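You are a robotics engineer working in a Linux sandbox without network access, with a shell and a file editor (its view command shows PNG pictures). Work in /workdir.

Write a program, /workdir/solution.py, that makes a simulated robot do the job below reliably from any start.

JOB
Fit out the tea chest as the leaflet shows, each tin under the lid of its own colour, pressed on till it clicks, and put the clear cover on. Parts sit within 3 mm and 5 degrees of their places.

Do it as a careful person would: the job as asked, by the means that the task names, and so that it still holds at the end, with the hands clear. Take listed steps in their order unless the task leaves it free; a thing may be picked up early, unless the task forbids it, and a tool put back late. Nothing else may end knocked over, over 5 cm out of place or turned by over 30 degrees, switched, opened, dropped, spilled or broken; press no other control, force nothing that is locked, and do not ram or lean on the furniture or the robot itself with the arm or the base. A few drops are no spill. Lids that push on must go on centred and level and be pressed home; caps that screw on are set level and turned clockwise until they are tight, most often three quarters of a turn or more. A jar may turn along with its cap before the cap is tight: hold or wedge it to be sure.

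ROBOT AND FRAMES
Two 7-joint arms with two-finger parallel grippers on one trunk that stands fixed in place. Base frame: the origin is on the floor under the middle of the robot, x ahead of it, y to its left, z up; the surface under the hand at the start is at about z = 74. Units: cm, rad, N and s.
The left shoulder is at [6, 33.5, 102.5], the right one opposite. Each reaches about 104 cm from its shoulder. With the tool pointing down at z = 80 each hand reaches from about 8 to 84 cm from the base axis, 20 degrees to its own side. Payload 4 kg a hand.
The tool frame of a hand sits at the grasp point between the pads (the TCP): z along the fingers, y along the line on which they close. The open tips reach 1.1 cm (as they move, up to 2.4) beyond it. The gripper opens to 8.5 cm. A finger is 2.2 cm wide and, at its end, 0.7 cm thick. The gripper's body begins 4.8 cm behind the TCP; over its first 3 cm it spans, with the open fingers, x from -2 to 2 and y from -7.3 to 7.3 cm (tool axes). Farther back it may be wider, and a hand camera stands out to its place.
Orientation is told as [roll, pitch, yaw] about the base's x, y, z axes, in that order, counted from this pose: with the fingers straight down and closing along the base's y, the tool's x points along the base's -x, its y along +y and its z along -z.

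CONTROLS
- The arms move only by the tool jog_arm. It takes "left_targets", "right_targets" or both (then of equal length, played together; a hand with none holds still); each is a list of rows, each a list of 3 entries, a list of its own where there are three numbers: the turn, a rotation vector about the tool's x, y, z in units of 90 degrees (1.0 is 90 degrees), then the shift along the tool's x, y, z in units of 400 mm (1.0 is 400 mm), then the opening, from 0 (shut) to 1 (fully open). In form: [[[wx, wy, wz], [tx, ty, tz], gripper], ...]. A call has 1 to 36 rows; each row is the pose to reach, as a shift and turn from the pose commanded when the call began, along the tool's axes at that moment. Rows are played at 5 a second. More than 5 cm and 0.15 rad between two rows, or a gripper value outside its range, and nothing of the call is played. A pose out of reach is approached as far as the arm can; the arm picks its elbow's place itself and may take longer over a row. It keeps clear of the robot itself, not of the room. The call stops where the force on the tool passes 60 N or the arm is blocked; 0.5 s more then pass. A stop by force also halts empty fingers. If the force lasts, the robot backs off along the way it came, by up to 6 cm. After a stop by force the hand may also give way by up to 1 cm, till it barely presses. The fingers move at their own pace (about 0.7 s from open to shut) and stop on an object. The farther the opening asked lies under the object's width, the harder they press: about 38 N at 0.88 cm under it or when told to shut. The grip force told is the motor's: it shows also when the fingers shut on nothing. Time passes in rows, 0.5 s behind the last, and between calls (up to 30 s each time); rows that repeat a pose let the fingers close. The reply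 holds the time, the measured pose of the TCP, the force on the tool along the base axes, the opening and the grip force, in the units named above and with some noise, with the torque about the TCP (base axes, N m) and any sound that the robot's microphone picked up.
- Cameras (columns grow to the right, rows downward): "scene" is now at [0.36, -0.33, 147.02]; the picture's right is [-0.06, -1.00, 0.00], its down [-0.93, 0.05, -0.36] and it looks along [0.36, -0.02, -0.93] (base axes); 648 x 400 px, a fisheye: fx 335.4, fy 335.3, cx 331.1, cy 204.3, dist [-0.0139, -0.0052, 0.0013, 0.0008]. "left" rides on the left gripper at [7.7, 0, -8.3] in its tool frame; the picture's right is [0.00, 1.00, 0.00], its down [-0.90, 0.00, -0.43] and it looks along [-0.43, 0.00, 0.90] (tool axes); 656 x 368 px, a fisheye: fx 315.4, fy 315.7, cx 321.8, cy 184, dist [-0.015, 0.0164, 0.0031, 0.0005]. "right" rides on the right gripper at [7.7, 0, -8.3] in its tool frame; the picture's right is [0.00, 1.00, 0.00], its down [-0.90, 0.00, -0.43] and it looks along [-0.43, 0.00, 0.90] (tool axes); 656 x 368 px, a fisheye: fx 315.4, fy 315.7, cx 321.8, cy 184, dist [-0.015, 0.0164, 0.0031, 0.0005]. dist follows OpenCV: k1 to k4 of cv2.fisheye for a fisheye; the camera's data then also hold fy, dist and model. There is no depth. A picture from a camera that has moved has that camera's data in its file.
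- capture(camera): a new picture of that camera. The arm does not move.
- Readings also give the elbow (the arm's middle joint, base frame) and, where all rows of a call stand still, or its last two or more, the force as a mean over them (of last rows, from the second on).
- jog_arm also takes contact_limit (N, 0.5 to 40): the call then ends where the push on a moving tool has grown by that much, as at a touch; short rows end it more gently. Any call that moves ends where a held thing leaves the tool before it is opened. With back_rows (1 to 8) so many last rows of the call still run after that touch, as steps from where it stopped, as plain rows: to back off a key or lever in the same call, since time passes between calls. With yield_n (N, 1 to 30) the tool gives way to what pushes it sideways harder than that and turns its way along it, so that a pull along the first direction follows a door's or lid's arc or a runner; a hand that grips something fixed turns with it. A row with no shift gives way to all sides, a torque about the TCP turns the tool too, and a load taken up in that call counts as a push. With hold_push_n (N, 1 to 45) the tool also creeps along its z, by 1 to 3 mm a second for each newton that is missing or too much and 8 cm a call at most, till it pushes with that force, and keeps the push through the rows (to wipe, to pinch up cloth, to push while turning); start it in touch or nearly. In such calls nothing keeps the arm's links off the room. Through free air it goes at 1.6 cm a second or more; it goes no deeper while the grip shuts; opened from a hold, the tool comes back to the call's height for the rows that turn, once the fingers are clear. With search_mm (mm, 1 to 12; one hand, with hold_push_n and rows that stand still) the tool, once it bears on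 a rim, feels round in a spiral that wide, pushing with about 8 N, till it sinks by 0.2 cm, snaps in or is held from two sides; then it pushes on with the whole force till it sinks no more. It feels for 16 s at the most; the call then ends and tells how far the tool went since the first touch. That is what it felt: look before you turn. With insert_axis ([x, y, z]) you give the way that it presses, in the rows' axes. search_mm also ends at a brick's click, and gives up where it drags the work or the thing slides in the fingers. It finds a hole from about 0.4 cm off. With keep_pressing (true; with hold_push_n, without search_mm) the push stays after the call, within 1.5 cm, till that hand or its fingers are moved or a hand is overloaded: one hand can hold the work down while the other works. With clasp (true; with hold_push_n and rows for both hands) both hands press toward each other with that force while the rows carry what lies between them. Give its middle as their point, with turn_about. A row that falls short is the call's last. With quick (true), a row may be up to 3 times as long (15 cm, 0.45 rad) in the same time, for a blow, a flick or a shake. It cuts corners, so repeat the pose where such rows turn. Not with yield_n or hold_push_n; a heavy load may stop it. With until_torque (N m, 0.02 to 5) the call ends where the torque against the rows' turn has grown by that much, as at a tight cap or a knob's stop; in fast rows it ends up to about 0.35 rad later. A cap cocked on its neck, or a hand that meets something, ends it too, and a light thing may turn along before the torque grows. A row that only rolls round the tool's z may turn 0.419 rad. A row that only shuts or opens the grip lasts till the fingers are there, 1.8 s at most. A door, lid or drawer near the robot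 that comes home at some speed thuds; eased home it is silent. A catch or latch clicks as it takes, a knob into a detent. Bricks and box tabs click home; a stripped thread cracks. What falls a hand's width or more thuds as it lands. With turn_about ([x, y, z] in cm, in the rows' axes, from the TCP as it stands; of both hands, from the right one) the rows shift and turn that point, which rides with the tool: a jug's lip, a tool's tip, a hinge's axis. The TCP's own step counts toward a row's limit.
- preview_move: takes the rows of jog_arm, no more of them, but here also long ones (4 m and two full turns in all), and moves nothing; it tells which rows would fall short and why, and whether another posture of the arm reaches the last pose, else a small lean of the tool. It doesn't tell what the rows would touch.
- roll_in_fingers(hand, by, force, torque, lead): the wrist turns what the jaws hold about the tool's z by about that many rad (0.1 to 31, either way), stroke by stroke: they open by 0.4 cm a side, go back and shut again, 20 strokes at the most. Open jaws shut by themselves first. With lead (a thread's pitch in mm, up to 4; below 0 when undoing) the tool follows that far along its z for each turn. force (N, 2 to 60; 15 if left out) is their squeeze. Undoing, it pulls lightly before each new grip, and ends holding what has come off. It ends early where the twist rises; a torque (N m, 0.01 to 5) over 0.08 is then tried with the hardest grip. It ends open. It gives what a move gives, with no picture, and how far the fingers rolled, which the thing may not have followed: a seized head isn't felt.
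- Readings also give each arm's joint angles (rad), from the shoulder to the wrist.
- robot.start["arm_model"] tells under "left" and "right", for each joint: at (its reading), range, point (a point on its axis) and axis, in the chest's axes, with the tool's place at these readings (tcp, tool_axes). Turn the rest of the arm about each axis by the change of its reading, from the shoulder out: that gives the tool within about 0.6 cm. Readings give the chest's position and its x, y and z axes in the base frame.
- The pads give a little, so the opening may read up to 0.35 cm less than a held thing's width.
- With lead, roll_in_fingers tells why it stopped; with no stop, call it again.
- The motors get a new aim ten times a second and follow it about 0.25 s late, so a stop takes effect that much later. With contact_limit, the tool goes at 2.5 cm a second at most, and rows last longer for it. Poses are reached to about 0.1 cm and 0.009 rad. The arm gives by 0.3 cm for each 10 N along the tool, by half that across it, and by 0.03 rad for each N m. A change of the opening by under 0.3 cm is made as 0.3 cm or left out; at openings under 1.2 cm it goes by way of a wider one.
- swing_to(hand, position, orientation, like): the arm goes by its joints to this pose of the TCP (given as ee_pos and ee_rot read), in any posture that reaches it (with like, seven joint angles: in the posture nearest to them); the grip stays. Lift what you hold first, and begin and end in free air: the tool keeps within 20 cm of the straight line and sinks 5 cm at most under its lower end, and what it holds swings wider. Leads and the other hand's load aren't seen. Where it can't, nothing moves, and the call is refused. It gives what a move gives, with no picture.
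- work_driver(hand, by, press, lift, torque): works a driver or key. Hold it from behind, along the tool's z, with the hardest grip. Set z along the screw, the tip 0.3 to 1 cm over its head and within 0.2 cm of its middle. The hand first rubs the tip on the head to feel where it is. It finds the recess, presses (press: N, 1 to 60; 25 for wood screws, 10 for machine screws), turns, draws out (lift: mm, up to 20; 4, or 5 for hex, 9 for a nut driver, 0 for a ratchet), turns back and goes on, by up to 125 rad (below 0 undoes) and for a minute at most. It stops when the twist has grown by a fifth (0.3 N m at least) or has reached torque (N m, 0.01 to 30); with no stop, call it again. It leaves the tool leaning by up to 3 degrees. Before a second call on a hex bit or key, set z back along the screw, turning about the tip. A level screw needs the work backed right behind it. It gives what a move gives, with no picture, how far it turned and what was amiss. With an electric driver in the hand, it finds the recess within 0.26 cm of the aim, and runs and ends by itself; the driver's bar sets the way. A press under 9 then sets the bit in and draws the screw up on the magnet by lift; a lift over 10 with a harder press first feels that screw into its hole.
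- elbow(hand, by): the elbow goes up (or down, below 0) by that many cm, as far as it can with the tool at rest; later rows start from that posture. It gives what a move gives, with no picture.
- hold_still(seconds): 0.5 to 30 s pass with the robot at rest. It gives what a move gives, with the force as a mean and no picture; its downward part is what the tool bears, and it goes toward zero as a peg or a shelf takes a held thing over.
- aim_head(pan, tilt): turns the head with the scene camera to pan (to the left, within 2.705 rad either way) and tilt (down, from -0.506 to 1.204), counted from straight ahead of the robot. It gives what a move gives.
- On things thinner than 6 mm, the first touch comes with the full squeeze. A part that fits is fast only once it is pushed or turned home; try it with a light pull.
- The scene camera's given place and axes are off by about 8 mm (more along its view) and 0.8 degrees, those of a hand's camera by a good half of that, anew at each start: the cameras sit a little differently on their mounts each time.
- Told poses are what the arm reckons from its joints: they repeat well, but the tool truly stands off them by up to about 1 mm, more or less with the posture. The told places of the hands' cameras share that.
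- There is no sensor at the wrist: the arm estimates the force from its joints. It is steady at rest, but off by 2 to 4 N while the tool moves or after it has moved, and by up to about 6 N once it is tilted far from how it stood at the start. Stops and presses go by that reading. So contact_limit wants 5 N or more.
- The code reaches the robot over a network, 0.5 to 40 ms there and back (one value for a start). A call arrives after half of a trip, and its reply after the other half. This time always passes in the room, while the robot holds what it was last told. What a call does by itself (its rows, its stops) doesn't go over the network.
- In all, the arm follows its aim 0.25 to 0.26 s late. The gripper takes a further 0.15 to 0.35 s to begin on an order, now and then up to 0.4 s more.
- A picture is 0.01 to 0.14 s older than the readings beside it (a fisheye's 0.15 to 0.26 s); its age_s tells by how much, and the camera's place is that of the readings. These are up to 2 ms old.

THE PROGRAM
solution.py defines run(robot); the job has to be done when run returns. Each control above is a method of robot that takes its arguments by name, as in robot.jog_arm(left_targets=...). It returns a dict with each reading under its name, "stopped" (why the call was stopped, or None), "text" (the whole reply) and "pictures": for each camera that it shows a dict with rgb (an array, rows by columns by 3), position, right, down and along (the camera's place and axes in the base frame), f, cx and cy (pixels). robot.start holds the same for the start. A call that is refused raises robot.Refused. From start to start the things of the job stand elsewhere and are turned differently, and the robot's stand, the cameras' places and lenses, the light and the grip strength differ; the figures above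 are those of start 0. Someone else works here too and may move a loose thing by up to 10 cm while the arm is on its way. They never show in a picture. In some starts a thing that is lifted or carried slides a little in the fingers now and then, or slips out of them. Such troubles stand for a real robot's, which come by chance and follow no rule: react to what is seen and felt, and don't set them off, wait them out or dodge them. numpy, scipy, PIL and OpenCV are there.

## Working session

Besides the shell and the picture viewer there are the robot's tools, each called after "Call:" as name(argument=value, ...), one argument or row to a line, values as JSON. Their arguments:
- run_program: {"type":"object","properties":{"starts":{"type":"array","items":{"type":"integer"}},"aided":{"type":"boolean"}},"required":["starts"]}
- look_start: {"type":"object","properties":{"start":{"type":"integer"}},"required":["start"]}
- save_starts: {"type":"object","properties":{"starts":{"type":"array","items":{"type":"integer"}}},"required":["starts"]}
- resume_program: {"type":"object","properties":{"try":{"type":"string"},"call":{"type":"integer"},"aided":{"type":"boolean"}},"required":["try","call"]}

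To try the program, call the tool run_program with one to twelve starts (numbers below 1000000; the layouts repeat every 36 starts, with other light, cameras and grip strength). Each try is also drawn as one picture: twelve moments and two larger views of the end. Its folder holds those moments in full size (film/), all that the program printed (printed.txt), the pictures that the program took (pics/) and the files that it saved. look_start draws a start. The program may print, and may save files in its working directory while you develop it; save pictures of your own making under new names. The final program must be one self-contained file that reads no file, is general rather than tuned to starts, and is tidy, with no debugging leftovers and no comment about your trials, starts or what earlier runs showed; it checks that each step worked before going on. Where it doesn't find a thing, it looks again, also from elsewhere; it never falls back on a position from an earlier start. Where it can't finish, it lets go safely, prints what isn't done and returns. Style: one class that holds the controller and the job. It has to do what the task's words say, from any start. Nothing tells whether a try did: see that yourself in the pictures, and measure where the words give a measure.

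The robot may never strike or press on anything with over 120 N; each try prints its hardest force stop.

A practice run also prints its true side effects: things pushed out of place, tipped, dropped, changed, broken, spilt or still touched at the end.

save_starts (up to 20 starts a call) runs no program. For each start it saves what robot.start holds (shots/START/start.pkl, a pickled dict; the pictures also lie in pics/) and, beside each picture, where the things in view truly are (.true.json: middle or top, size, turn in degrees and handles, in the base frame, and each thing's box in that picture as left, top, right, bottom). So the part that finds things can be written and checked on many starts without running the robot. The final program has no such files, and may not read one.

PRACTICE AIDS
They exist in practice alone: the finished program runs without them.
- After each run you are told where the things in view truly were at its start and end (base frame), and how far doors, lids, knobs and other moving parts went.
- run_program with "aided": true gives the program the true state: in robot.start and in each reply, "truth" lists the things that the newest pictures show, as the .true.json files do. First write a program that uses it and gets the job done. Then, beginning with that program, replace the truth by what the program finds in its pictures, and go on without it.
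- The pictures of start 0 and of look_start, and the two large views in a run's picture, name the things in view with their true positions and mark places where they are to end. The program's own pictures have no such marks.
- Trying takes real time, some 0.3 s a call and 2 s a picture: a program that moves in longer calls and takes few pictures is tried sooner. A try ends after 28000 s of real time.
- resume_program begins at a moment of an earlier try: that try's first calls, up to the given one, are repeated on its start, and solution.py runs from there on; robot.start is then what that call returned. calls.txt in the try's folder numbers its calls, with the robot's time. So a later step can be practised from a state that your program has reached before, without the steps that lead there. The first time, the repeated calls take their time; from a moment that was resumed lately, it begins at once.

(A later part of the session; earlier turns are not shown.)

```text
    fit chest 0.94 (57.48 2.02 74.00 | -89.7 0.0 0.0) err[-0.02  0.02  0.  ] 0.3deg shift (0.03 0.01 0.00 | -0.0 -0.0 0.0)
  [16] t38 park>travel 19  R [ 31.96 -46.96  97.99] [-0.002, 0.002, -3.14] F[-1.0, -0.7, 0.0] w8.51 g0.0
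  [17] t43 calibrate>travel 24  L [55.36  1.48 89.48] [0.002, 0.004, 0.257] F[-0.6, -1.0, 0.8] w8.51 g0.0
  [18] look left (calibrate)
  [19] t46 calibrate>travel 15  L [58.   -0.14 89.5 ] [-0.003, 0.0, 1.803] F[-0.3, -1.0, 1.3] w8.51 g0.1
  [20] look left (calibrate)
  [21] t50 calibrate>travel 15  L [59.63  2.45 89.53] [0.004, 0.0, -2.929] F[-0.6, 1.2, -1.4] w8.51 g0.0
  [22] look left (calibrate)
  [23] t54 calibrate>travel 15  L [57.09  4.14 89.49] [-0.002, -0.003, -1.379] F[1.3, -0.8, -1.1] w8.51 g0.0
  [24] look left (calibrate)
    search chest 0.80 (57.23 4.25 74.00 | 89.6 0.0 0.0) err[-0.27  2.25  0.  ] -0.4deg
    fit chest 0.62 (57.20 3.19 74.00 | 89.8 0.0 0.0) err[-0.3   1.19  0.  ] -0.2deg
    fit chest 0.63 (57.18 3.17 74.00 | 89.7 0.0 0.0) err[-0.32  1.17  0.  ] -0.3deg
    fit chest 0.85 (57.51 2.07 74.00 | 89.9 0.0 0.0) err[0.01 0.07 0.  ] -0.1deg shift (-0.21 0.19 -1.20 | 0.1 0.2 -0.3)
    fit chest 0.94 (57.52 2.06 74.00 | 90.0 0.0 0.0) err[0.02 0.06 0.  ] -0.0deg shift (0.01 -0.02 -0.02 | -0.0 -0.0 -0.0)
=== short divider (call 24)
=== short divider (call 24)
=== short divider (call 24)
=== long divider (call 24)
=== red tin (call 24)
=== green tin (call 24)
=== yellow tin (call 24)
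=== blue tin (call 24)
=== white tin (call 24)
=== purple tin (call 24)
=== red lid (call 24)
=== green lid (call 24)
=== yellow lid (call 24)
=== blue lid (call 24)
=== white lid (call 24)
=== purple lid (call 24)
=== scoop (call 24)
=== cover (call 24)
  [25] t59 park>travel 18  L [31.97 47.   97.96] [0.002, 0.002, 3.142] F[2.7, -0.1, -1.5] w8.51 g0.1
Not done: short divider, short divider, short divider, long divider, red tin, green tin, yellow tin, blue tin, white tin, purple tin, red lid, green lid, yellow lid, blue lid, white lid, purple lid, scoop, cover
calls 25 cpu 4 robot time 58.8

start 9: the program ran to its end; ended at 23 s after 16 calls; force stops 0; side effects: none; picture: runs/008_start9/film.png
truly, at the start (base frame, cm): tea chest middle [61.9, 0.4, 76.1], turned -92.0 degrees; short divider middle [71.0, 32.0, 77.5], turned -90.0 degrees; short divider middle [74.0, 32.0, 77.5], turned -90.0 degrees; short divider middle [77.0, 32.0, 77.5], turned -90.0 degrees; long divider middle [80.0, 32.0, 77.5], turned -90.0 degrees; red tea tin middle [57.0, 23.0, 76.6], turned -93.0 degrees; green tea tin middle [47.5, -2.5, 76.6], turned 180.0 degrees; yellow tea tin middle [71.7, 50.9, 76.6], turned -171.0 degrees; blue tea tin middle [59.4, 46.1, 76.6], turned -66.0 degrees; white tea tin middle [47.1, 12.0, 76.6], turned -56.0 degrees; purple tea tin middle [41.7, 29.4, 76.6], turned 16.0 degrees; tea scoop middle [77.0, 8.9, 75.1], turned 74.0 degrees; clear chest cover middle [86.4, -36.3, 77.0], turned -137.0 degrees; red tin lid middle [53.1, -42.0, 74.6], turned -136.0 degrees; green tin lid middle [75.9, -13.3, 74.6], turned 40.0 degrees; yellow tin lid middle [65.5, -41.1, 74.6], turned -163.0 degrees
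truly, at the end (base frame, cm): tea chest middle [61.9, 0.4, 76.1], turned -92.0 degrees; short divider middle [71.0, 32.0, 77.5], turned -90.0 degrees; short divider middle [74.0, 32.0, 77.5], turned -90.0 degrees; short divider middle [77.0, 32.0, 77.5], turned -90.0 degrees; long divider middle [80.0, 32.0, 77.5], turned -90.0 degrees; red tea tin middle [57.0, 23.0, 76.6], turned -93.0 degrees; green tea tin middle [47.5, -2.5, 76.6], turned 180.0 degrees; yellow tea tin middle [71.7, 50.9, 76.6], turned -171.0 degrees; blue tea tin middle [59.4, 46.1, 76.6], turned -66.0 degrees; white tea tin middle [47.1, 12.0, 76.6], turned -56.0 degrees; purple tea tin middle [41.7, 29.4, 76.6], turned 16.0 degrees; tea scoop middle [77.0, 8.9, 75.1], turned 74.0 degrees; clear chest cover middle [86.4, -36.3, 77.0], turned -137.0 degrees; red tin lid middle [53.1, -42.0, 74.6], turned -136.0 degrees; green tin lid middle [75.9, -13.3, 74.6], turned 40.0 degrees; yellow tin lid middle [65.5, -41.1, 74.6], turned -163.0 degrees
w8.51 g0.1
  [5] t14 take_stock>overview aim_head {'pan': 0, 'tilt': 1.0}
  [6] t15 take_stock>overview hold_still {'seconds': 0.5}
  [7] look scene (overview)
    search chest 0.76 (60.67 -0.12 74.00 | -91.7 0.0 0.0) err[-1.23 -0.52  0.  ] 0.3deg
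    search rack 0.83 (74.28 30.76 74.00 | -92.6 0.0 0.0)
    search leaflet 0.83 (83.03 1.00 74.00 | -89.4 0.0 0.0)
    search red tin 0.91 (56.48 22.20 74.00 | -157.9 0.0 0.0) err[-0.52 -0.8   0.  ]
    search green tin 0.96 (47.24 -3.04 74.00 | 176.2 0.0 0.0) err[-0.26 -0.54  0.  ]
    search yellow tin 0.76 (70.56 49.48 74.00 | -144.2 0.0 0.0) err[-1.14 -1.42  0.  ]
    search blue tin 0.93 (58.52 44.60 74.00 | -141.8 0.0 0.0) err[-0.88 -1.5   0.  ]
    search white tin 0.91 (46.88 11.36 74.00 | -165.8 0.0 0.0) err[-0.22 -0.64  0.  ]
    search purple tin 0.96 (41.40 28.28 74.00 | -144.4 0.0 0.0) err[-0.3  -1.12  0.  ]
    search red lid 0.90 (52.84 -42.04 74.00 | 140.5 0.0 0.0) err[-0.26 -0.04  0.05]
    search green lid 1.00 (75.68 -13.60 74.00 | 169.6 0.0 0.0) err[-0.22 -0.3   0.05]
    search yellow lid 0.97 (65.40 -41.20 74.00 | 147.0 0.0 0.0) err[-0.1  -0.1   0.05]
    search blue lid 0.98 (46.52 -14.28 74.00 | 162.2 0.0 0.0)
    search white lid 0.97 (54.08 -30.08 74.00 | 150.0 0.0 0.0)
    search purple lid 0.97 (64.40 -22.32 74.00 | 160.3 0.0 0.0)
    search scoop 0.51 (71.48 6.32 74.00 | 67.3 0.0 0.0) err[-5.52 -2.58  0.  ] 83.3deg
    search cover 0.96 (85.76 -36.20 74.00 | -140.1 0.0 0.0) err[-0.64  0.1   0.  ] -3.1deg
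  [8] t17 take_stock>overview aim_head {'pan': 0.3, 'tilt': 0.9}
  [9] t18 take_stock>overview hold_still {'seconds': 0.5}
  [10] look scene (overview)
    search scoop 0.49 (54.00 5.28 74.00 | -101.7 0.0 0.0) err[-23.    -3.62   0.  ] -85.7deg
  [11] t20 take_stock>overview aim_head {'pan': -0.3, 'tilt': 0.9}
  [12] t21 take_stock>overview hold_still {'seconds': 0.5}
  [13] look scene (overview)
    search scoop 0.48 (53.40 5.40 74.00 | -101.3 0.0 0.0) err[-23.6  -3.5   0. ] -85.3deg
  [14] t22 take_stock>overview aim_head {'pan': 0, 'tilt': 1.2}
  [15] t23 take_stock>overview hold_still {'seconds': 0.5}
  [16] look scene (overview)
    search scoop 0.50 (71.12 6.52 74.00 | 62.5 0.0 0.0) err[-5.88 -2.38  0.  ] 78.5deg
Stopped: not found: scoop
Not done: short divider, short divider, short divider, long divider, red tin, green tin, yellow tin, blue tin, white tin, purple tin, red lid, green lid, yellow lid, blue lid, white lid, purple lid, scoop, cover
calls 16 cpu 2 robot time 23.4

start 10: the program ran to its end; ended at 61 s after 27 calls; force stops 0; side effects: none; picture: runs/008_start10/film.png
truly, at the start (base frame, cm): tea chest middle [40.8, -3.4, 76.1], turned 178.0 degrees; short divider middle [70.8, 26.5, 77.5], turned -96.0 degrees; short divider middle [73.8, 26.2, 77.5], turned -96.0 degrees; short divider middle [76.7, 25.9, 77.5], turned -96.0 degrees; long divider middle [79.7, 25.5, 77.5], turned -96.0 degrees; red tea tin middle [51.7, 27.9, 76.6], turned 19.0 degrees; green tea tin middle [59.9, 18.8, 76.6], turned 70.0 degrees; yellow tea tin middle [50.9, 12.0, 76.6], turned 147.0 degrees; blue tea tin middle [41.9, 34.9, 76.6], turned -80.0 degrees; white tea tin middle [63.3, 36.5, 76.6], turned 145.0 degrees; purple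 tea tin middle [72.3, 11.4, 76.6], turned 97.0 degrees; tea scoop middle [67.0, 0.0, 75.1], turned 117.0 degrees; clear chest cover middle [83.3, -32.7, 77.0], turned 7.0 degrees; red tin lid middle [56.1, -33.8, 74.6], turned -60.0 degrees; green tin lid middle [62.2, -20.4, 74.6], turned 84.0 degrees; yellow tin lid middle [38.5, -22.2, 74.6], turned 106.0 degrees
truly, at the end (base frame, cm): tea chest middle [40.8, -3.4, 76.1], turned 178.0 degrees; short divider middle [70.8, 26.5, 77.5], turned -96.0 degrees; short divider middle [73.8, 26.2, 77.5], turned -96.0 degrees; short divider middle [76.7, 25.9, 77.5], turned -96.0 degrees; long divider middle [79.7, 25.5, 77.5], turned -96.0 degrees; red tea tin middle [51.7, 27.9, 76.6], turned 19.0 degrees; green tea tin middle [59.9, 18.8, 76.6], turned 70.0 degrees; yellow tea tin middle [50.9, 12.0, 76.6], turned 147.0 degrees; blue tea tin middle [41.9, 34.9, 76.6], turned -80.0 degrees; white tea tin middle [63.3, 36.5, 76.6], turned 145.0 degrees; purple tea tin middle [72.3, 11.4, 76.6], turned 97.0 degrees; tea scoop middle [67.0, 0.0, 75.1], turned 117.0 degrees; clear chest cover middle [83.3, -32.7, 77.0], turned 7.0 degrees; red tin lid middle [56.1, -33.8, 74.6], turned -60.0 degrees; green tin lid middle [62.2, -20.4, 74.6], turned 84.0 degrees; yellow tin lid middle [38.5, -22.2, 74.6], turned 106.0 degrees
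.00 | -2.6 0.0 0.0) err[ 1.03 -0.2   0.  ] -0.6deg
    fit chest 0.35 (40.77 -3.12 74.00 | -2.1 0.0 0.0) err[-0.03  0.28  0.  ] -0.1deg
    fit chest 0.59 (40.96 -3.12 74.00 | -1.9 0.0 0.0) err[0.16 0.28 0.  ] 0.1deg
    fit chest 0.92 (40.72 -3.41 74.00 | -2.2 0.0 0.0) err[-0.08 -0.01  0.  ] -0.2deg shift (-0.10 -0.31 0.37 | 0.1 0.1 -0.3)
    fit chest 0.92 (40.72 -3.42 74.00 | -2.2 0.0 0.0) err[-0.08 -0.02  0.  ] -0.2deg shift (0.02 -0.01 -0.01 | 0.0 -0.0 -0.0)
  [17] t38 park>travel 16  R [ 31.94 -47.04  98.02] [0.0, 0.003, 3.139] F[0.3, -0.2, -1.8] w8.52 g0.1
  [18] t43 calibrate>travel 21  L [37.86  0.89 90.2 ] [0.005, 0.005, 0.26] F[0.0, 1.0, 1.0] w8.52 g0.1
  [19] t44 calibrate>travel 5  L [38.46 -3.43 89.54] [0.0, -0.003, -0.014] F[0.6, 3.4, -0.5] w8.52 g0.0
  [20] look left (calibrate)
  [21] t48 calibrate>travel 15  L [40.6  -5.62 89.52] [0.003, 0.004, 1.538] F[1.0, 1.4, 0.0] w8.52 g0.0
  [22] look left (calibrate)
  [23] t52 calibrate>travel 15  L [42.85 -3.58 89.48] [0.004, -0.004, 3.084] F[0.3, 1.2, 0.3] w8.52 g0.1
  [24] look left (calibrate)
  [25] t55 calibrate>travel 15  L [40.82 -1.32 89.49] [0.002, -0.004, -1.648] F[0.9, 2.6, -0.3] w8.52 g0.0
  [26] look left (calibrate)
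    search chest 0.77 (41.22 -3.22 74.00 | 177.0 0.0 0.0) err[0.42 0.18 0.  ] -1.0deg
    fit chest 0.76 (40.00 -3.65 74.00 | 176.7 0.0 0.0) err[-0.8  -0.25  0.  ] -1.3deg
    fit chest 0.76 (40.06 -3.63 74.00 | 176.7 0.0 0.0) err[-0.74 -0.23  0.  ] -1.3deg
    fit chest 0.92 (40.76 -3.44 74.00 | 176.8 0.0 0.0) err[-0.04 -0.04  0.  ] -1.2deg shift (0.67 -0.09 0.07 | -0.1 0.2 0.4)
    fit chest 0.96 (40.74 -3.44 74.00 | 176.8 0.0 0.0) err[-0.06 -0.04  0.  ] -1.2deg shift (0.06 -0.01 -0.00 | -0.1 -0.1 -0.0)
=== short divider (call 26)
=== short divider (call 26)
=== short divider (call 26)
=== long divider (call 26)
=== red tin (call 26)
=== green tin (call 26)
=== yellow tin (call 26)
=== blue tin (call 26)
=== white tin (call 26)
=== purple tin (call 26)
=== red lid (call 26)
=== green lid (call 26)
=== yellow lid (call 26)
=== blue lid (call 26)
=== white lid (call 26)
=== purple lid (call 26)
=== scoop (call 26)
=== cover (call 26)
  [27] t60 park>travel 18  L [31.94 46.94 98.01] [0.002, -0.003, 3.142] F[0.5, 2.7, 0.3] w8.52 g0.1
Not done: short divider, short divider, short divider, long divider, red tin, green tin, yellow tin, blue tin, white tin, purple tin, red lid, green lid, yellow lid, blue lid, white lid, purple lid, scoop, cover
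calls 27 cpu 4 robot time 60.5

start 11: the program ran to its end; ended at 59 s after 26 calls; force stops 0; side effects: none; picture: runs/008_start11/film.png
truly, at the start (base frame, cm): tea chest middle [44.1, -11.8, 76.1], turned -179.0 degrees; short divider middle [56.2, 20.8, 77.5], turned -112.0 degrees; short divider middle [59.0, 19.7, 77.5], turned -112.0 degrees; short divider middle [61.7, 18.6, 77.5], turned -112.0 degrees; long divider middle [64.5, 17.5, 77.5], turned -112.0 degrees; red tea tin middle [67.0, 40.7, 76.6], turned 94.0 degrees; green tea tin middle [73.9, 10.0, 76.6], turned -96.0 degrees; yellow tea tin middle [40.9, 13.7, 76.6], turned 79.0 degrees; blue tea tin middle [42.4, 38.7, 76.6], turned 100.0 degrees; white tea tin middle [51.7, 3.8, 76.6], turned -58.0 degrees; purple tea tin middle [37.4, 26.4, 76.6], turned 91.0 degrees; tea scoop middle [68.7, -1.1, 75.1], turned 12.0 degrees; clear chest cover middle [79.5, -47.1, 77.0], turned -106.0 degrees; red tin lid middle [55.0, -26.1, 74.6], turned -147.0 degrees; green tin lid middle [35.1, -43.2, 74.6], turned -112.0 degrees; yellow tin lid middle [71.0, -16.5, 74.6], turned 158.0 degrees
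truly, at the end (base frame, cm): tea chest middle [44.1, -11.8, 76.1], turned -179.0 degrees; short divider middle [56.2, 20.8, 77.5], turned -112.0 degrees; short divider middle [59.0, 19.7, 77.5], turned -112.0 degrees; short divider middle [61.7, 18.6, 77.5], turned -112.0 degrees; long divider middle [64.5, 17.5, 77.5], turned -112.0 degrees; red tea tin middle [67.0, 40.7, 76.6], turned 94.0 degrees; green tea tin middle [73.9, 10.0, 76.6], turned -96.0 degrees; yellow tea tin middle [40.9, 13.7, 76.6], turned 79.0 degrees; blue tea tin middle [42.4, 38.7, 76.6], turned 100.0 degrees; white tea tin middle [51.7, 3.8, 76.6], turned -58.0 degrees; purple tea tin middle [37.4, 26.4, 76.6], turned 91.0 degrees; tea scoop middle [68.7, -1.1, 75.1], turned 12.0 degrees; clear chest cover middle [79.5, -47.1, 77.0], turned -106.0 degrees; red tin lid middle [55.0, -26.1, 74.6], turned -147.0 degrees; green tin lid middle [35.1, -43.2, 74.6], turned -112.0 degrees; yellow tin lid middle [71.0, -16.5, 74.6], turned 158.0 degrees
rr[0.2  1.15 0.  ] 0.3deg
    fit chest 0.47 (44.39 -11.68 74.00 | -179.1 0.0 0.0) err[0.29 0.12 0.  ] -0.1deg
    fit chest 0.77 (44.40 -11.89 74.00 | -179.1 0.0 0.0) err[ 0.3  -0.09  0.  ] -0.1deg
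    fit chest 0.95 (44.11 -11.68 74.00 | -179.2 0.0 0.0) err[0.01 0.12 0.  ] -0.2deg shift (-0.29 -0.27 -0.97 | 0.2 0.1 -0.4)
    fit chest 0.97 (44.11 -11.69 74.00 | -179.2 0.0 0.0) err[0.01 0.11 0.  ] -0.2deg shift (0.02 0.02 0.00 | 0.0 -0.0 0.0)
  [16] t37 park>travel 16  R [ 31.97 -46.97  98.06] [-0.002, -0.005, 3.142] F[-0.5, -0.8, -1.6] w8.52 g0.1
  [17] t42 calibrate>travel 20  L [40.59 -3.93 90.65] [0.005, 0.002, 0.353] F[0.4, 0.3, -0.6] w8.52 g0.1
  [18] t43 calibrate>travel 6  L [ 41.88 -11.53  89.51] [0.004, -0.003, -0.066] F[0.8, 0.8, 0.1] w8.52 g0.0
  [19] look left (calibrate)
  [20] t47 calibrate>travel 15  L [ 43.92 -13.85  89.49] [0.0, 0.0, 1.482] F[0.9, 0.6, 0.9] w8.52 g0.0
  [21] look left (calibrate)
  [22] t50 calibrate>travel 15  L [ 46.26 -11.92  89.51] [0.003, 0.0, 3.033] F[1.0, 0.4, -1.1] w8.52 g0.1
  [23] look left (calibrate)
  [24] t54 calibrate>travel 15  L [44.41 -9.48 89.5 ] [0.004, -0.002, -1.703] F[1.0, 1.6, 0.5] w8.52 g0.0
  [25] look left (calibrate)
    search chest 0.81 (44.61 -11.19 74.00 | -178.7 0.0 0.0) err[0.51 0.61 0.  ] 0.3deg
    fit chest 0.74 (44.25 -11.95 74.00 | -179.4 0.0 0.0) err[ 0.15 -0.15  0.  ] -0.4deg
    fit chest 0.62 (44.27 -11.92 74.00 | -179.5 0.0 0.0) err[ 0.17 -0.12  0.  ] -0.5deg
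    fit chest 0.95 (44.10 -11.73 74.00 | -179.5 0.0 0.0) err[-0.    0.07  0.  ] -0.5deg shift (0.15 -0.11 0.46 | -0.0 -0.1 -0.1)
    fit chest 0.96 (44.10 -11.73 74.00 | -179.6 0.0 0.0) err[-0.    0.07  0.  ] -0.6deg shift (0.01 -0.00 -0.00 | 0.0 -0.0 -0.0)
=== short divider (call 25)
=== short divider (call 25)
=== short divider (call 25)
=== long divider (call 25)
=== red tin (call 25)
=== green tin (call 25)
=== yellow tin (call 25)
=== blue tin (call 25)
=== white tin (call 25)
=== purple tin (call 25)
=== red lid (call 25)
=== green lid (call 25)
=== yellow lid (call 25)
=== blue lid (call 25)
=== white lid (call 25)
=== purple lid (call 25)
=== scoop (call 25)
=== cover (call 25)
  [26] t59 park>travel 20  L [31.96 46.99 98.05] [-0.003, 0.004, 3.141] F[0.9, 0.8, 0.9] w8.52 g0.1
Not done: short divider, short divider, short divider, long divider, red tin, green tin, yellow tin, blue tin, white tin, purple tin, red lid, green lid, yellow lid, blue lid, white lid, purple lid, scoop, cover
calls 26 cpu 4 robot time 59.4
```

```bash
cd /workdir; for i in 1 2 3 4 5 6 7 8 9 10 11; do echo "--- $i"; grep -E "search (chest|rack|leaflet|scoop|cover)|search .* 0\.[0-6]|shift|Stopped|!!" runs/008_start$i/printed.txt | cut -c1-170; done
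```

```text
--- 1
    search chest 0.77 (45.00 -6.50 74.00 | 16.1 0.0 0.0) err[-0.4  0.4  0. ] 0.1deg
    search rack 0.84 (75.44 27.12 74.00 | -92.1 0.0 0.0)
    search leaflet 0.83 (83.47 -2.30 74.00 | -91.3 0.0 0.0)
    search red tin 0.93 (62.80 20.12 74.00 | -161.7 0.0 0.0) err[-0.1   0.22  0.  ]
    search green tin 0.97 (36.60 13.40 74.00 | -158.9 0.0 0.0) err[0.2 0.2 0. ]
    search yellow tin 0.85 (47.76 21.64 74.00 | -154.7 0.0 0.0) err[0.16 0.24 0.  ]
    search blue tin 0.97 (46.32 37.40 74.00 | -139.9 0.0 0.0) err[ 0.02 -0.    0.  ]
    search white tin 0.90 (60.72 37.72 74.00 | -147.3 0.0 0.0) err[-0.08 -0.08  0.  ]
    search purple tin 0.95 (76.80 6.00 74.00 | -175.4 0.0 0.0) err[-0.5  0.2  0. ]
    search red lid 0.91 (60.00 -45.12 74.00 | 142.2 0.0 0.0) err[-0.7   1.28  0.05]
    search green lid 0.99 (62.40 -34.92 74.00 | 150.0 0.0 0.0) err[-0.1   0.98  0.05]
    search yellow lid 0.98 (54.40 -25.44 74.00 | 154.1 0.0 0.0) err[-0.4   0.96  0.05]
    search blue lid 0.99 (67.32 -18.04 74.00 | 164.6 0.0 0.0)
    search white lid 0.97 (43.32 -27.60 74.00 | 146.3 0.0 0.0)
    search purple lid 0.96 (51.60 -36.28 74.00 | 143.9 0.0 0.0)
    search scoop 0.25 (59.28 -6.16 74.00 | 120.0 0.0 0.0) err[-12.42  -0.56   0.  ] -84.0deg
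    search cover 0.92 (82.08 -38.48 74.00 | 76.1 0.0 0.0) err[-1.22  1.12  0.  ] 6.1deg
    search scoop 0.85 (71.04 -4.88 74.00 | -156.1 0.0 0.0) err[-0.66  0.72  0.  ] -0.1deg
    search chest 0.77 (45.27 -7.05 74.00 | -165.7 0.0 0.0) err[-0.12 -0.15  0.  ] -1.7deg
    fit chest 0.95 (45.44 -6.90 74.00 | -163.3 0.0 0.0) err[ 0.04 -0.    0.  ] 0.7deg shift (-0.06 0.43 -0.47 | 0.0 0.2 -0.1)
    fit chest 0.97 (45.44 -6.90 74.00 | -163.2 0.0 0.0) err[0.04 0.   0.  ] 0.8deg shift (0.01 0.03 0.00 | -0.1 -0.0 0.0)
    search chest 0.81 (45.42 -6.55 74.00 | -162.6 0.0 0.0) err[0.02 0.35 0.  ] 1.4deg
    fit chest 0.95 (45.38 -6.94 74.00 | -163.2 0.0 0.0) err[-0.02 -0.04  0.  ] 0.8deg shift (0.08 -0.07 -0.06 | -0.1 -0.2 -0.1)
    fit chest 0.96 (45.38 -6.94 74.00 | -163.2 0.0 0.0) err[-0.02 -0.04  0.  ] 0.8deg shift (-0.00 0.01 0.00 | -0.0 0.0 0.0)
--- 2
    search chest 0.78 (55.88 1.82 74.00 | -91.3 0.0 0.0) err[-0.83  0.12  0.  ] -0.3deg
    search rack 0.87 (64.48 34.88 74.00 | -90.0 0.0 0.0)
    search leaflet 0.76 (78.00 1.45 74.00 | -91.3 0.0 0.0)
    search red tin 0.91 (47.60 23.44 74.00 | -152.8 0.0 0.0) err[ 0.5  -0.26  0.  ]
    search green tin 0.95 (70.88 11.28 74.00 | -170.7 0.0 0.0) err[-0.32 -0.12  0.  ]
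    search yellow tin 0.90 (33.04 32.08 74.00 | -134.1 0.0 0.0) err[0.74 0.08 0.  ]
    search blue tin 0.97 (35.92 12.72 74.00 | -159.4 0.0 0.0) err[0.42 0.22 0.  ]
    search white tin 0.87 (73.40 2.00 74.00 | -178.4 0.0 0.0) err[-0.6 -0.   0. ]
    search purple tin 0.95 (42.40 39.12 74.00 | -135.9 0.0 0.0) err[ 0.5  -0.18  0.  ]
    search red lid 0.95 (39.48 -32.40 74.00 | 139.2 0.0 0.0) err[-0.22  0.8   0.05]
    search green lid 0.99 (47.92 -40.72 74.00 | 138.5 0.0 0.0) err[-0.58  0.68  0.05]
    search yellow lid 0.98 (48.88 -17.68 74.00 | 159.4 0.0 0.0) err[-0.62  0.82  0.05]
    search blue lid 0.99 (50.68 -25.80 74.00 | 152.1 0.0 0.0)
    search white lid 0.97 (30.88 -21.60 74.00 | 143.3 0.0 0.0)
    search purple lid 0.98 (42.68 -1.80 74.00 | 177.5 0.0 0.0)
    search scoop 0.47 (48.52 -3.12 74.00 | 99.1 0.0 0.0) err[-12.88  14.98   0.  ] -37.9deg
    search cover 0.80 (46.88 12.20 74.00 | 61.3 0.0 0.0) err[-32.72  52.3    0.  ] 88.3deg
    search scoop 0.45 (48.72 7.60 74.00 | -102.1 0.0 0.0) err[-12.68  25.7    0.  ] -59.1deg
    search scoop 0.48 (48.92 -3.28 74.00 | 98.6 0.0 0.0) err[-12.48  14.82   0.  ] -38.4deg
    search scoop 0.49 (48.52 6.40 74.00 | -101.3 0.0 0.0) err[-12.88  24.5    0.  ] -58.3deg
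Stopped: not found: scoop
--- 3
    search chest 0.78 (57.90 2.73 74.00 | 84.8 0.0 0.0) err[-0.1  -0.67  0.  ] -0.2deg
    search rack 0.82 (69.28 30.92 74.00 | -88.7 0.0 0.0)
    search leaflet 0.84 (78.83 -0.50 74.00 | -90.6 0.0 0.0)
    search red tin 0.90 (38.72 6.88 74.00 | -169.4 0.0 0.0) err[ 0.72 -0.72  0.  ]
    search green tin 0.98 (58.00 24.76 74.00 | -156.2 0.0 0.0) err[ 0.7  -0.84  0.  ]
    search yellow tin 0.90 (29.40 24.24 74.00 | -138.6 0.0 0.0) err[ 1.   -0.66  0.  ]
    search blue tin 0.91 (47.92 51.56 74.00 | -131.7 0.0 0.0) err[ 0.92 -1.04  0.  ]
    search white tin 0.92 (55.00 37.88 74.00 | -144.5 0.0 0.0) err[ 0.9  -0.82  0.  ]
    search purple tin 0.96 (41.72 21.68 74.00 | -151.4 0.0 0.0) err[ 0.92 -0.72  0.  ]
    search red lid 0.93 (58.52 -28.56 74.00 | 153.2 0.0 0.0) err[-0.28 -0.26  0.05]
    search green lid 0.99 (49.40 -34.12 74.00 | 144.3 0.0 0.0) err[ 0.3  -0.32  0.05]
    search yellow lid 0.97 (37.16 -4.08 74.00 | 173.4 0.0 0.0) err[ 0.56 -0.48  0.05]
    search blue lid 0.98 (56.00 -17.92 74.00 | 161.6 0.0 0.0)
    search white lid 0.96 (59.80 -36.32 74.00 | 147.9 0.0 0.0)
    search purple lid 0.97 (34.80 -20.68 74.00 | 147.8 0.0 0.0)
    search scoop 0.78 (72.12 -3.76 74.00 | 92.1 0.0 0.0) err[-0.18 -0.56  0.  ] 6.1deg
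    search cover 0.94 (74.32 -35.92 74.00 | -83.6 0.0 0.0) err[-0.08 -0.22  0.  ] 3.4deg
    search chest 0.81 (58.40 2.85 74.00 | 84.8 0.0 0.0) err[ 0.4  -0.55  0.  ] -0.2deg
    fit chest 0.76 (57.95 3.45 74.00 | 85.2 0.0 0.0) err[-0.05  0.05  0.  ] 0.2deg shift (0.44 0.06 0.32 | -0.1 -0.1 0.1)
    fit chest 0.93 (57.95 3.45 74.00 | 85.2 0.0 0.0) err[-0.05  0.05  0.  ] 0.2deg shift (-0.01 -0.09 -0.03 | 0.0 0.0 -0.1)
    search chest 0.84 (58.45 4.18 74.00 | 85.2 0.0 0.0) err[0.45 0.78 0.  ] 0.2deg
    fit chest 0.92 (57.97 3.40 74.00 | 84.8 0.0 0.0) err[-0.03 -0.    0.  ] -0.2deg shift (-0.29 0.08 0.32 | 0.4 0.3 0.0)
    fit chest 0.96 (57.97 3.39 74.00 | 84.7 0.0 0.0) err[-0.03 -0.01  0.  ] -0.3deg shift (0.03 -0.02 -0.01 | 0.1 -0.1 -0.0)
--- 4
    search chest 0.78 (63.38 -2.60 74.00 | -90.0 0.0 0.0) err[0.88 0.4  0.  ] 0.0deg
    search rack 0.83 (77.36 23.32 74.00 | -90.1 0.0 0.0)
    search leaflet 0.84 (86.78 -6.50 74.00 | -89.4 0.0 0.0)
    search red tin 0.93 (65.28 37.68 74.00 | -149.2 0.0 0.0) err[1.38 0.88 0.  ]
    search green tin 0.98 (62.56 26.68 74.00 | -156.2 0.0 0.0) err[1.56 0.68 0.  ]
    search yellow tin 0.82 (45.88 48.32 74.00 | -132.3 0.0 0.0) err[1.08 0.82 0.  ]
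    search blue tin 0.97 (54.68 38.88 74.00 | -143.6 0.0 0.0) err[1.08 0.68 0.  ]
    search white tin 0.90 (41.40 23.80 74.00 | -148.9 0.0 0.0) err[1.1 0.7 0. ]
    search purple tin 0.96 (43.36 5.76 74.00 | -172.1 0.0 0.0) err[1.26 0.66 0.  ]
    search red lid 0.92 (49.16 -44.88 74.00 | 136.5 0.0 0.0) err[1.26 0.62 0.05]
    search green lid 0.99 (61.28 -48.60 74.00 | 140.7 0.0 0.0) err[ 1.68 -0.1   0.05]
    search yellow lid 0.98 (43.28 -3.32 74.00 | 175.4 0.0 0.0) err[0.68 0.48 0.05]
    search blue lid 0.98 (45.88 -34.52 74.00 | 141.9 0.0 0.0)
    search white lid 0.96 (64.36 -25.48 74.00 | 157.8 0.0 0.0)
    search purple lid 0.92 (81.28 -8.40 74.00 | 174.0 0.0 0.0)
    search scoop 0.48 (55.80 -6.08 74.00 | 100.0 0.0 0.0) err[ 2.4  20.52  0.  ] 20.0deg
    search cover 0.82 (53.00 8.16 74.00 | -115.7 0.0 0.0) err[-31.4   49.06   0.  ] 82.3deg
    search scoop 0.83 (54.40 -25.80 74.00 | 80.4 0.0 0.0) err[1.  0.8 0. ] 0.4deg
    search chest 0.80 (62.98 -2.85 74.00 | -90.0 0.0 0.0) err[0.48 0.15 0.  ] 0.0deg
    fit chest 0.93 (62.53 -2.97 74.00 | -90.0 0.0 0.0) err[0.03 0.03 0.  ] -0.0deg shift (-0.11 -0.32 1.07 | 0.1 0.1 -0.5)
    fit chest 0.97 (62.52 -2.97 74.00 | -90.0 0.0 0.0) err[0.02 0.03 0.  ] -0.0deg shift (0.02 0.00 0.01 | -0.0 -0.0 -0.0)
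    search chest 0.81 (62.80 -2.09 74.00 | -91.4 0.0 0.0) err[0.3  0.91 0.  ] -1.4deg
    fit chest 0.87 (62.41 -2.94 74.00 | -89.9 0.0 0.0) err[-0.09  0.06  0.  ] 0.1deg shift (-0.08 0.10 0.04 | -0.1 -0.2 0.1)
    fit chest 0.96 (62.41 -2.94 74.00 | -89.9 0.0 0.0) err[-0.09  0.06  0.  ] 0.1deg shift (-0.00 0.00 -0.00 | -0.0 0.0 0.0)
--- 5
    search chest 0.74 (57.00 1.75 74.00 | 88.7 0.0 0.0) err[-0.5  -0.25  0.  ] -1.3deg
    search rack 0.82 (70.76 31.20 74.00 | -92.7 0.0 0.0)
    search leaflet 0.86 (78.53 1.83 74.00 | -90.0 0.0 0.0)
    search red tin 0.87 (63.60 50.88 74.00 | -140.5 0.0 0.0) err[ 0.9  -0.62  0.  ]
    search green tin 0.97 (43.00 14.48 74.00 | -160.6 0.0 0.0) err[ 0.8  -0.12  0.  ]
    search yellow tin 0.81 (41.72 42.08 74.00 | -133.4 0.0 0.0) err[ 1.02 -0.32  0.  ]
    search blue tin 0.88 (85.24 38.32 74.00 | -155.3 0.0 0.0) err[ 0.44 -0.58  0.  ]
    search white tin 0.89 (53.92 31.52 74.00 | -148.8 0.0 0.0) err[ 0.72 -0.38  0.  ]
    search purple tin 0.95 (61.72 20.16 74.00 | -161.4 0.0 0.0) err[ 0.62 -0.14  0.  ]
    search red lid 0.92 (44.40 -45.16 74.00 | 133.2 0.0 0.0) err[-0.6   1.34  0.05]
    search green lid 0.98 (57.76 -29.24 74.00 | 152.4 0.0 0.0) err[-0.24  0.26  0.05]
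    search yellow lid 0.98 (44.44 1.92 74.00 | -177.4 0.0 0.0) err[0.34 0.02 0.05]
    search blue lid 0.98 (41.76 -9.68 74.00 | 166.4 0.0 0.0)
    search white lid 0.96 (74.20 -21.68 74.00 | 163.3 0.0 0.0)
    search purple lid 0.96 (51.48 -18.00 74.00 | 160.0 0.0 0.0)
    search scoop 0.62 (70.80 2.08 74.00 | 66.4 0.0 0.0) err[ 0.   -0.22  0.  ] 2.4deg
    search cover 0.80 (47.64 -8.40 74.00 | 118.3 0.0 0.0) err[-32.46  31.9    0.  ] -59.7deg
    search chest 0.79 (57.50 1.42 74.00 | -87.4 0.0 0.0) err[ 0.   -0.58  0.  ] 2.6deg
    fit chest 0.91 (57.52 2.08 74.00 | -90.1 0.0 0.0) err[0.02 0.08 0.  ] -0.1deg shift (-0.48 0.08 0.03 | 0.3 0.3 0.1)
    fit chest 0.95 (57.52 2.07 74.00 | -90.1 0.0 0.0) err[0.02 0.07 0.  ] -0.1deg shift (0.01 -0.01 -0.00 | 0.0 -0.0 -0.0)
    search chest 0.82 (57.80 2.57 74.00 | 88.7 0.0 0.0) err[0.3  0.57 0.  ] -1.3deg
    fit chest 0.93 (57.51 2.07 74.00 | 90.1 0.0 0.0) err[0.01 0.07 0.  ] 0.1deg shift (0.03 -0.13 0.07 | 0.0 0.0 0.1)
    fit chest 0.96 (57.51 2.07 74.00 | 90.1 0.0 0.0) err[0.01 0.07 0.  ] 0.1deg shift (-0.00 -0.01 -0.00 | -0.0 0.0 -0.0)
--- 6
    search chest 0.78 (58.50 1.60 74.00 | 94.8 0.0 0.0) err[ 1.1 -0.5  0. ] 0.8deg
    search rack 0.78 (72.00 25.60 74.00 | -84.8 0.0 0.0)
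    search leaflet 0.73 (80.78 1.75 74.00 | -90.0 0.0 0.0)
    search red tin 0.90 (74.52 -1.00 74.00 | 179.2 0.0 0.0) err[ 2.12 -0.    0.  ]
    search green tin 0.98 (45.40 43.68 74.00 | -134.9 0.0 0.0) err[ 1.   -0.72  0.  ]
    search yellow tin 0.80 (67.80 42.64 74.00 | -147.1 0.0 0.0) err[ 1.   -0.36  0.  ]
    search blue tin 0.97 (39.48 24.16 74.00 | -147.2 0.0 0.0) err[ 1.28 -0.54  0.  ]
    search white tin 0.85 (42.08 15.32 74.00 | -159.1 0.0 0.0) err[ 1.58 -0.18  0.  ]
    search purple tin 0.96 (58.48 27.60 74.00 | -154.0 0.0 0.0) err[ 1.28 -0.3   0.  ]
    search red lid 0.90 (53.84 -46.60 74.00 | 138.1 0.0 0.0) err[ 2.34 -0.1   0.05]
    search green lid 0.98 (31.72 -26.48 74.00 | 138.3 0.0 0.0) err[ 1.92 -0.18  0.05]
    search yellow lid 0.98 (47.80 -22.28 74.00 | 154.1 0.0 0.0) err[1.6  0.02 0.05]
    search blue lid 0.98 (50.44 -30.92 74.00 | 147.5 0.0 0.0)
    search white lid 0.96 (42.76 -11.64 74.00 | 164.1 0.0 0.0)
    search purple lid 0.92 (75.48 -12.40 74.00 | 170.4 0.0 0.0)
    search scoop 0.48 (50.64 6.20 74.00 | -96.4 0.0 0.0) err[-32.66 -32.3    0.  ] 85.6deg
    search cover 0.81 (49.72 -9.28 74.00 | 124.8 0.0 0.0) err[-29.18  25.82   0.  ] -15.2deg
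    search scoop 0.48 (51.68 -2.68 74.00 | 106.1 0.0 0.0) err[-31.62 -41.18   0.  ] -71.9deg
    search scoop 0.48 (51.12 -4.48 74.00 | 105.2 0.0 0.0) err[-32.18 -42.98   0.  ] -72.8deg
    search scoop 0.50 (50.32 6.52 74.00 | -96.1 0.0 0.0) err[-32.98 -31.98   0.  ] 85.9deg
Stopped: not found: scoop
--- 7
    search chest 0.79 (48.45 3.02 74.00 | -7.4 0.0 0.0) err[-0.15 -0.38  0.  ] -1.4deg
    search rack 0.85 (68.32 33.76 74.00 | -95.2 0.0 0.0)
    search leaflet 0.85 (79.27 6.62 74.00 | -90.0 0.0 0.0)
    search red tin 0.95 (48.00 35.80 74.00 | -142.2 0.0 0.0) err[ 0.6 -0.3  0. ]
    search green tin 0.97 (39.60 19.56 74.00 | -152.6 0.0 0.0) err[ 0.6  -0.34  0.  ]
    search yellow tin 0.70 (89.08 38.08 74.00 | -156.4 0.0 0.0) err[ 0.58 -0.22  0.  ]
    search blue tin 0.96 (38.44 46.68 74.00 | -128.0 0.0 0.0) err[ 0.34 -0.52  0.  ]
    search white tin 0.89 (55.92 26.52 74.00 | -153.8 0.0 0.0) err[ 0.82 -0.28  0.  ]
    search purple tin 0.94 (62.72 50.68 74.00 | -140.2 0.0 0.0) err[ 0.52 -0.52  0.  ]
    search red lid 0.91 (52.60 -30.24 74.00 | 149.2 0.0 0.0) err[ 0.4  -0.04  0.05]
    search green lid 0.99 (62.20 -23.52 74.00 | 158.7 0.0 0.0) err[ 0.9  -0.82  0.05]
    search yellow lid 0.97 (55.32 -41.44 74.00 | 142.2 0.0 0.0) err[ 0.72 -0.54  0.05]
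    search blue lid 0.97 (36.04 -27.36 74.00 | 141.2 0.0 0.0)
    search white lid 0.95 (42.08 -18.52 74.00 | 155.2 0.0 0.0)
    search purple lid 0.94 (71.36 -0.88 74.00 | 179.3 0.0 0.0)
    search scoop 0.79 (70.80 11.00 74.00 | 68.7 0.0 0.0) err[ 0.7 -0.3  0. ] 0.7deg
    search cover 0.80 (35.00 9.52 74.00 | 56.1 0.0 0.0) err[-46.    34.52   0.  ] 44.1deg
    search chest 0.77 (49.62 2.85 74.00 | -5.2 0.0 0.0) err[ 1.02 -0.55  0.  ] 0.8deg
    fit chest 0.85 (48.57 3.43 74.00 | -6.1 0.0 0.0) err[-0.03  0.03  0.  ] -0.1deg shift (0.13 0.40 -0.01 | -0.1 -0.0 -0.2)
    fit chest 0.96 (48.57 3.43 74.00 | -6.0 0.0 0.0) err[-0.03  0.03  0.  ] -0.0deg shift (-0.01 -0.05 -0.02 | -0.0 0.0 -0.1)
    search chest 0.82 (48.55 2.96 74.00 | 173.4 0.0 0.0) err[-0.05 -0.44  0.  ] -0.6deg
    fit chest 0.94 (48.53 3.42 74.00 | 174.0 0.0 0.0) err[-0.07  0.02  0.  ] -0.0deg shift (-0.13 -0.65 -0.54 | 0.0 0.2 -0.1)
    fit chest 0.97 (48.53 3.42 74.00 | 174.1 0.0 0.0) err[-0.07  0.02  0.  ] 0.1deg shift (-0.01 -0.04 -0.01 | -0.1 0.0 -0.1)
--- 8
    search chest 0.76 (59.10 1.38 74.00 | -90.0 0.0 0.0) err[ 1.6  -0.62  0.  ] 0.0deg
    search rack 0.82 (67.68 31.60 74.00 | -113.9 0.0 0.0)
    search leaflet 0.83 (81.38 -0.50 74.00 | -91.3 0.0 0.0)
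    search red tin 0.92 (45.84 12.00 74.00 | -164.7 0.0 0.0) err[ 2.04 -0.7   0.  ]
    search green tin 0.97 (35.44 12.80 74.00 | -159.1 0.0 0.0) err[ 1.94 -0.7   0.  ]
    search yellow tin 0.76 (84.00 32.80 74.00 | -158.2 0.0 0.0) err[ 2.3 -0.5  0. ]
    search blue tin 0.97 (47.80 34.56 74.00 | -143.0 0.0 0.0) err[ 1.7  -0.64  0.  ]
    search white tin 0.90 (36.80 -2.16 74.00 | 176.5 0.0 0.0) err[ 1.9  -0.76  0.  ]
    search purple tin 0.94 (51.48 48.28 74.00 | -135.7 0.0 0.0) err[ 1.88 -0.72  0.  ]
    search red lid 0.92 (40.44 -42.92 74.00 | 131.9 0.0 0.0) err[ 1.74 -0.62  0.05]
    search green lid 0.99 (49.92 -42.64 74.00 | 138.4 0.0 0.0) err[ 2.02 -1.44  0.05]
    search yellow lid 0.97 (43.12 -24.60 74.00 | 149.1 0.0 0.0) err[ 1.72 -0.6   0.05]
    search blue lid 0.99 (46.20 -0.20 74.00 | 179.7 0.0 0.0)
    search white lid 0.96 (73.76 -3.16 74.00 | 177.5 0.0 0.0)
    search purple lid 0.97 (58.80 -30.12 74.00 | 152.1 0.0 0.0)
    search scoop 0.84 (74.88 10.08 74.00 | 51.3 0.0 0.0) err[ 2.48 -0.42  0.  ] 1.3deg
    search cover 0.94 (78.56 -35.52 74.00 | -127.3 0.0 0.0) err[ 2.06 -0.92  0.  ] -5.3deg
    search chest 0.83 (58.10 1.27 74.00 | -90.0 0.0 0.0) err[ 0.6  -0.73  0.  ] 0.0deg
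    fit chest 0.91 (57.49 2.03 74.00 | -89.7 0.0 0.0) err[-0.01  0.03  0.  ] 0.3deg shift (0.36 0.04 0.59 | 0.2 0.5 0.2)
    fit chest 0.94 (57.48 2.02 74.00 | -89.7 0.0 0.0) err[-0.02  0.02  0.  ] 0.3deg shift (0.03 0.01 0.00 | -0.0 -0.0 0.0)
    search chest 0.80 (57.23 4.25 74.00 | 89.6 0.0 0.0) err[-0.27  2.25  0.  ] -0.4deg
    fit chest 0.85 (57.51 2.07 74.00 | 89.9 0.0 0.0) err[0.01 0.07 0.  ] -0.1deg shift (-0.21 0.19 -1.20 | 0.1 0.2 -0.3)
    fit chest 0.94 (57.52 2.06 74.00 | 90.0 0.0 0.0) err[0.02 0.06 0.  ] -0.0deg shift (0.01 -0.02 -0.02 | -0.0 -0.0 -0.0)
--- 9
    search chest 0.76 (60.67 -0.12 74.00 | -91.7 0.0 0.0) err[-1.23 -0.52  0.  ] 0.3deg
    search rack 0.83 (74.28 30.76 74.00 | -92.6 0.0 0.0)
    search leaflet 0.83 (83.03 1.00 74.00 | -89.4 0.0 0.0)
    search red tin 0.91 (56.48 22.20 74.00 | -157.9 0.0 0.0) err[-0.52 -0.8   0.  ]
    search green tin 0.96 (47.24 -3.04 74.00 | 176.2 0.0 0.0) err[-0.26 -0.54  0.  ]
    search yellow tin 0.76 (70.56 49.48 74.00 | -144.2 0.0 0.0) err[-1.14 -1.42  0.  ]
    search blue tin 0.93 (58.52 44.60 74.00 | -141.8 0.0 0.0) err[-0.88 -1.5   0.  ]
    search white tin 0.91 (46.88 11.36 74.00 | -165.8 0.0 0.0) err[-0.22 -0.64  0.  ]
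    search purple tin 0.96 (41.40 28.28 74.00 | -144.4 0.0 0.0) err[-0.3  -1.12  0.  ]
    search red lid 0.90 (52.84 -42.04 74.00 | 140.5 0.0 0.0) err[-0.26 -0.04  0.05]
    search green lid 1.00 (75.68 -13.60 74.00 | 169.6 0.0 0.0) err[-0.22 -0.3   0.05]
    search yellow lid 0.97 (65.40 -41.20 74.00 | 147.0 0.0 0.0) err[-0.1  -0.1   0.05]
    search blue lid 0.98 (46.52 -14.28 74.00 | 162.2 0.0 0.0)
    search white lid 0.97 (54.08 -30.08 74.00 | 150.0 0.0 0.0)
    search purple lid 0.97 (64.40 -22.32 74.00 | 160.3 0.0 0.0)
    search scoop 0.51 (71.48 6.32 74.00 | 67.3 0.0 0.0) err[-5.52 -2.58  0.  ] 83.3deg
    search cover 0.96 (85.76 -36.20 74.00 | -140.1 0.0 0.0) err[-0.64  0.1   0.  ] -3.1deg
    search scoop 0.49 (54.00 5.28 74.00 | -101.7 0.0 0.0) err[-23.    -3.62   0.  ] -85.7deg
    search scoop 0.48 (53.40 5.40 74.00 | -101.3 0.0 0.0) err[-23.6  -3.5   0. ] -85.3deg
    search scoop 0.50 (71.12 6.52 74.00 | 62.5 0.0 0.0) err[-5.88 -2.38  0.  ] 78.5deg
Stopped: not found: scoop
--- 10
    search chest 0.78 (39.98 -2.38 74.00 | 177.9 0.0 0.0) err[-0.82  1.02  0.  ] -0.1deg
    search rack 0.85 (75.00 27.12 74.00 | -96.4 0.0 0.0)
    search leaflet 0.84 (83.78 -2.60 74.00 | -89.4 0.0 0.0)
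    search red tin 0.96 (51.32 28.88 74.00 | -149.7 0.0 0.0) err[-0.38  0.98  0.  ]
    search green tin 0.97 (59.60 19.68 74.00 | -161.1 0.0 0.0) err[-0.3   0.88  0.  ]
    search yellow tin 0.86 (50.80 12.92 74.00 | -165.2 0.0 0.0) err[-0.1   0.92  0.  ]
    search blue tin 0.97 (41.40 35.92 74.00 | -137.7 0.0 0.0) err[-0.5   1.02  0.  ]
    search white tin 0.92 (62.88 37.72 74.00 | -148.2 0.0 0.0) err[-0.42  1.22  0.  ]
    search purple tin 0.96 (72.24 12.36 74.00 | -170.0 0.0 0.0) err[-0.06  0.96  0.  ]
    search red lid 0.92 (56.00 -33.36 74.00 | 148.3 0.0 0.0) err[-0.1   0.44  0.05]
    search green lid 0.99 (62.40 -20.04 74.00 | 161.7 0.0 0.0) err[0.2  0.36 0.05]
    search yellow lid 0.96 (38.12 -21.68 74.00 | 149.1 0.0 0.0) err[-0.38  0.52  0.05]
    search blue lid 0.98 (45.96 -34.84 74.00 | 141.6 0.0 0.0)
    search white lid 0.95 (53.76 -47.40 74.00 | 137.6 0.0 0.0)
    search purple lid 0.95 (73.92 -11.92 74.00 | 170.6 0.0 0.0)
    search scoop 0.85 (66.56 0.96 74.00 | -152.1 0.0 0.0) err[-0.44  0.96  0.  ] 0.9deg
    search cover 0.91 (83.68 -31.68 74.00 | 6.1 0.0 0.0) err[0.38 1.02 0.  ] -0.9deg
    search chest 0.76 (41.83 -3.60 74.00 | -2.6 0.0 0.0) err[ 1.03 -0.2   0.  ] -0.6deg
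    fit chest 0.92 (40.72 -3.41 74.00 | -2.2 0.0 0.0) err[-0.08 -0.01  0.  ] -0.2deg shift (-0.10 -0.31 0.37 | 0.1 0.1 -0.3)
    fit chest 0.92 (40.72 -3.42 74.00 | -2.2 0.0 0.0) err[-0.08 -0.02  0.  ] -0.2deg shift (0.02 -0.01 -0.01 | 0.0 -0.0 -0.0)
    search chest 0.77 (41.22 -3.22 74.00 | 177.0 0.0 0.0) err[0.42 0.18 0.  ] -1.0deg
    fit chest 0.92 (40.76 -3.44 74.00 | 176.8 0.0 0.0) err[-0.04 -0.04  0.  ] -1.2deg shift (0.67 -0.09 0.07 | -0.1 0.2 0.4)
    fit chest 0.96 (40.74 -3.44 74.00 | 176.8 0.0 0.0) err[-0.06 -0.04  0.  ] -1.2deg shift (0.06 -0.01 -0.00 | -0.1 -0.1 -0.0)
--- 11
    search chest 0.77 (44.02 -11.38 74.00 | -178.7 0.0 0.0) err[-0.08  0.43  0.  ] 0.3deg
    search rack 0.86 (61.20 19.44 74.00 | -112.1 0.0 0.0)
    search leaflet 0.79 (80.63 -5.53 74.00 | -92.1 0.0 0.0)
    search red tin 0.92 (68.00 41.08 74.00 | -148.1 0.0 0.0) err[1.   0.38 0.  ]
    search green tin 0.97 (74.56 10.20 74.00 | -172.0 0.0 0.0) err[0.66 0.2  0.  ]
    search yellow tin 0.86 (41.68 14.32 74.00 | -160.2 0.0 0.0) err[0.78 0.62 0.  ]
    search blue tin 0.97 (43.12 39.20 74.00 | -136.4 0.0 0.0) err[0.72 0.5  0.  ]
    search white tin 0.91 (52.48 3.96 74.00 | -175.5 0.0 0.0) err[0.78 0.16 0.  ]
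    search purple tin 0.97 (38.08 27.00 74.00 | -143.2 0.0 0.0) err[0.68 0.6  0.  ]
    search red lid 0.92 (55.24 -25.56 74.00 | 154.4 0.0 0.0) err[0.24 0.54 0.05]
    search green lid 0.99 (35.20 -42.60 74.00 | 128.0 0.0 0.0) err[0.1  0.6  0.05]
    search yellow lid 0.96 (71.60 -16.44 74.00 | 166.7 0.0 0.0) err[0.6  0.06 0.05]
    search blue lid 0.99 (63.32 -36.88 74.00 | 149.0 0.0 0.0)
    search white lid 0.96 (43.68 -35.08 74.00 | 140.0 0.0 0.0)
    search purple lid 0.95 (50.32 -57.20 74.00 | 130.2 0.0 0.0)
    search scoop 0.81 (69.40 -0.72 74.00 | 103.6 0.0 0.0) err[0.7  0.38 0.  ] 1.6deg
    search cover 0.93 (79.68 -47.04 74.00 | -104.0 0.0 0.0) err[0.18 0.06 0.  ] 2.0deg
    search chest 0.76 (44.30 -10.65 74.00 | -178.7 0.0 0.0) err[0.2  1.15 0.  ] 0.3deg
    fit chest 0.95 (44.11 -11.68 74.00 | -179.2 0.0 0.0) err[0.01 0.12 0.  ] -0.2deg shift (-0.29 -0.27 -0.97 | 0.2 0.1 -0.4)
    fit chest 0.97 (44.11 -11.69 74.00 | -179.2 0.0 0.0) err[0.01 0.11 0.  ] -0.2deg shift (0.02 0.02 0.00 | 0.0 -0.0 0.0)
    search chest 0.81 (44.61 -11.19 74.00 | -178.7 0.0 0.0) err[0.51 0.61 0.  ] 0.3deg
    fit chest 0.95 (44.10 -11.73 74.00 | -179.5 0.0 0.0) err[-0.    0.07  0.  ] -0.5deg shift (0.15 -0.11 0.46 | -0.0 -0.1 -0.1)
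    fit chest 0.96 (44.10 -11.73 74.00 | -179.6 0.0 0.0) err[-0.    0.07  0.  ] -0.6deg shift (0.01 -0.00 -0.00 | 0.0 -0.0 -0.0)
```

```bash
cd /workdir && python3 - <<'E'
import cv2,glob,numpy as np
ims=[]
for i in (1,2,4,6,7,9):
    f=sorted(glob.glob(f'runs/008_start{i}/pics/*scene.png'))[1]
    im=cv2.imread(f)[70:320,100:570]; im=(255*(im/255.)**0.8).astype(np.uint8); im=cv2.resize(im,None,fx=1.6,fy=1.6,interpolation=cv2.INTER_CUBIC)
    cv2.putText(im,str(i),(5,25),0,0.8,(0,255,255),2); ims.append(im)
cv2.imwrite('dev/a.png',np.vstack([np.hstack(ims[i:i+2]) for i in (0,2,4)]))
E
```

```text
(no output)
```

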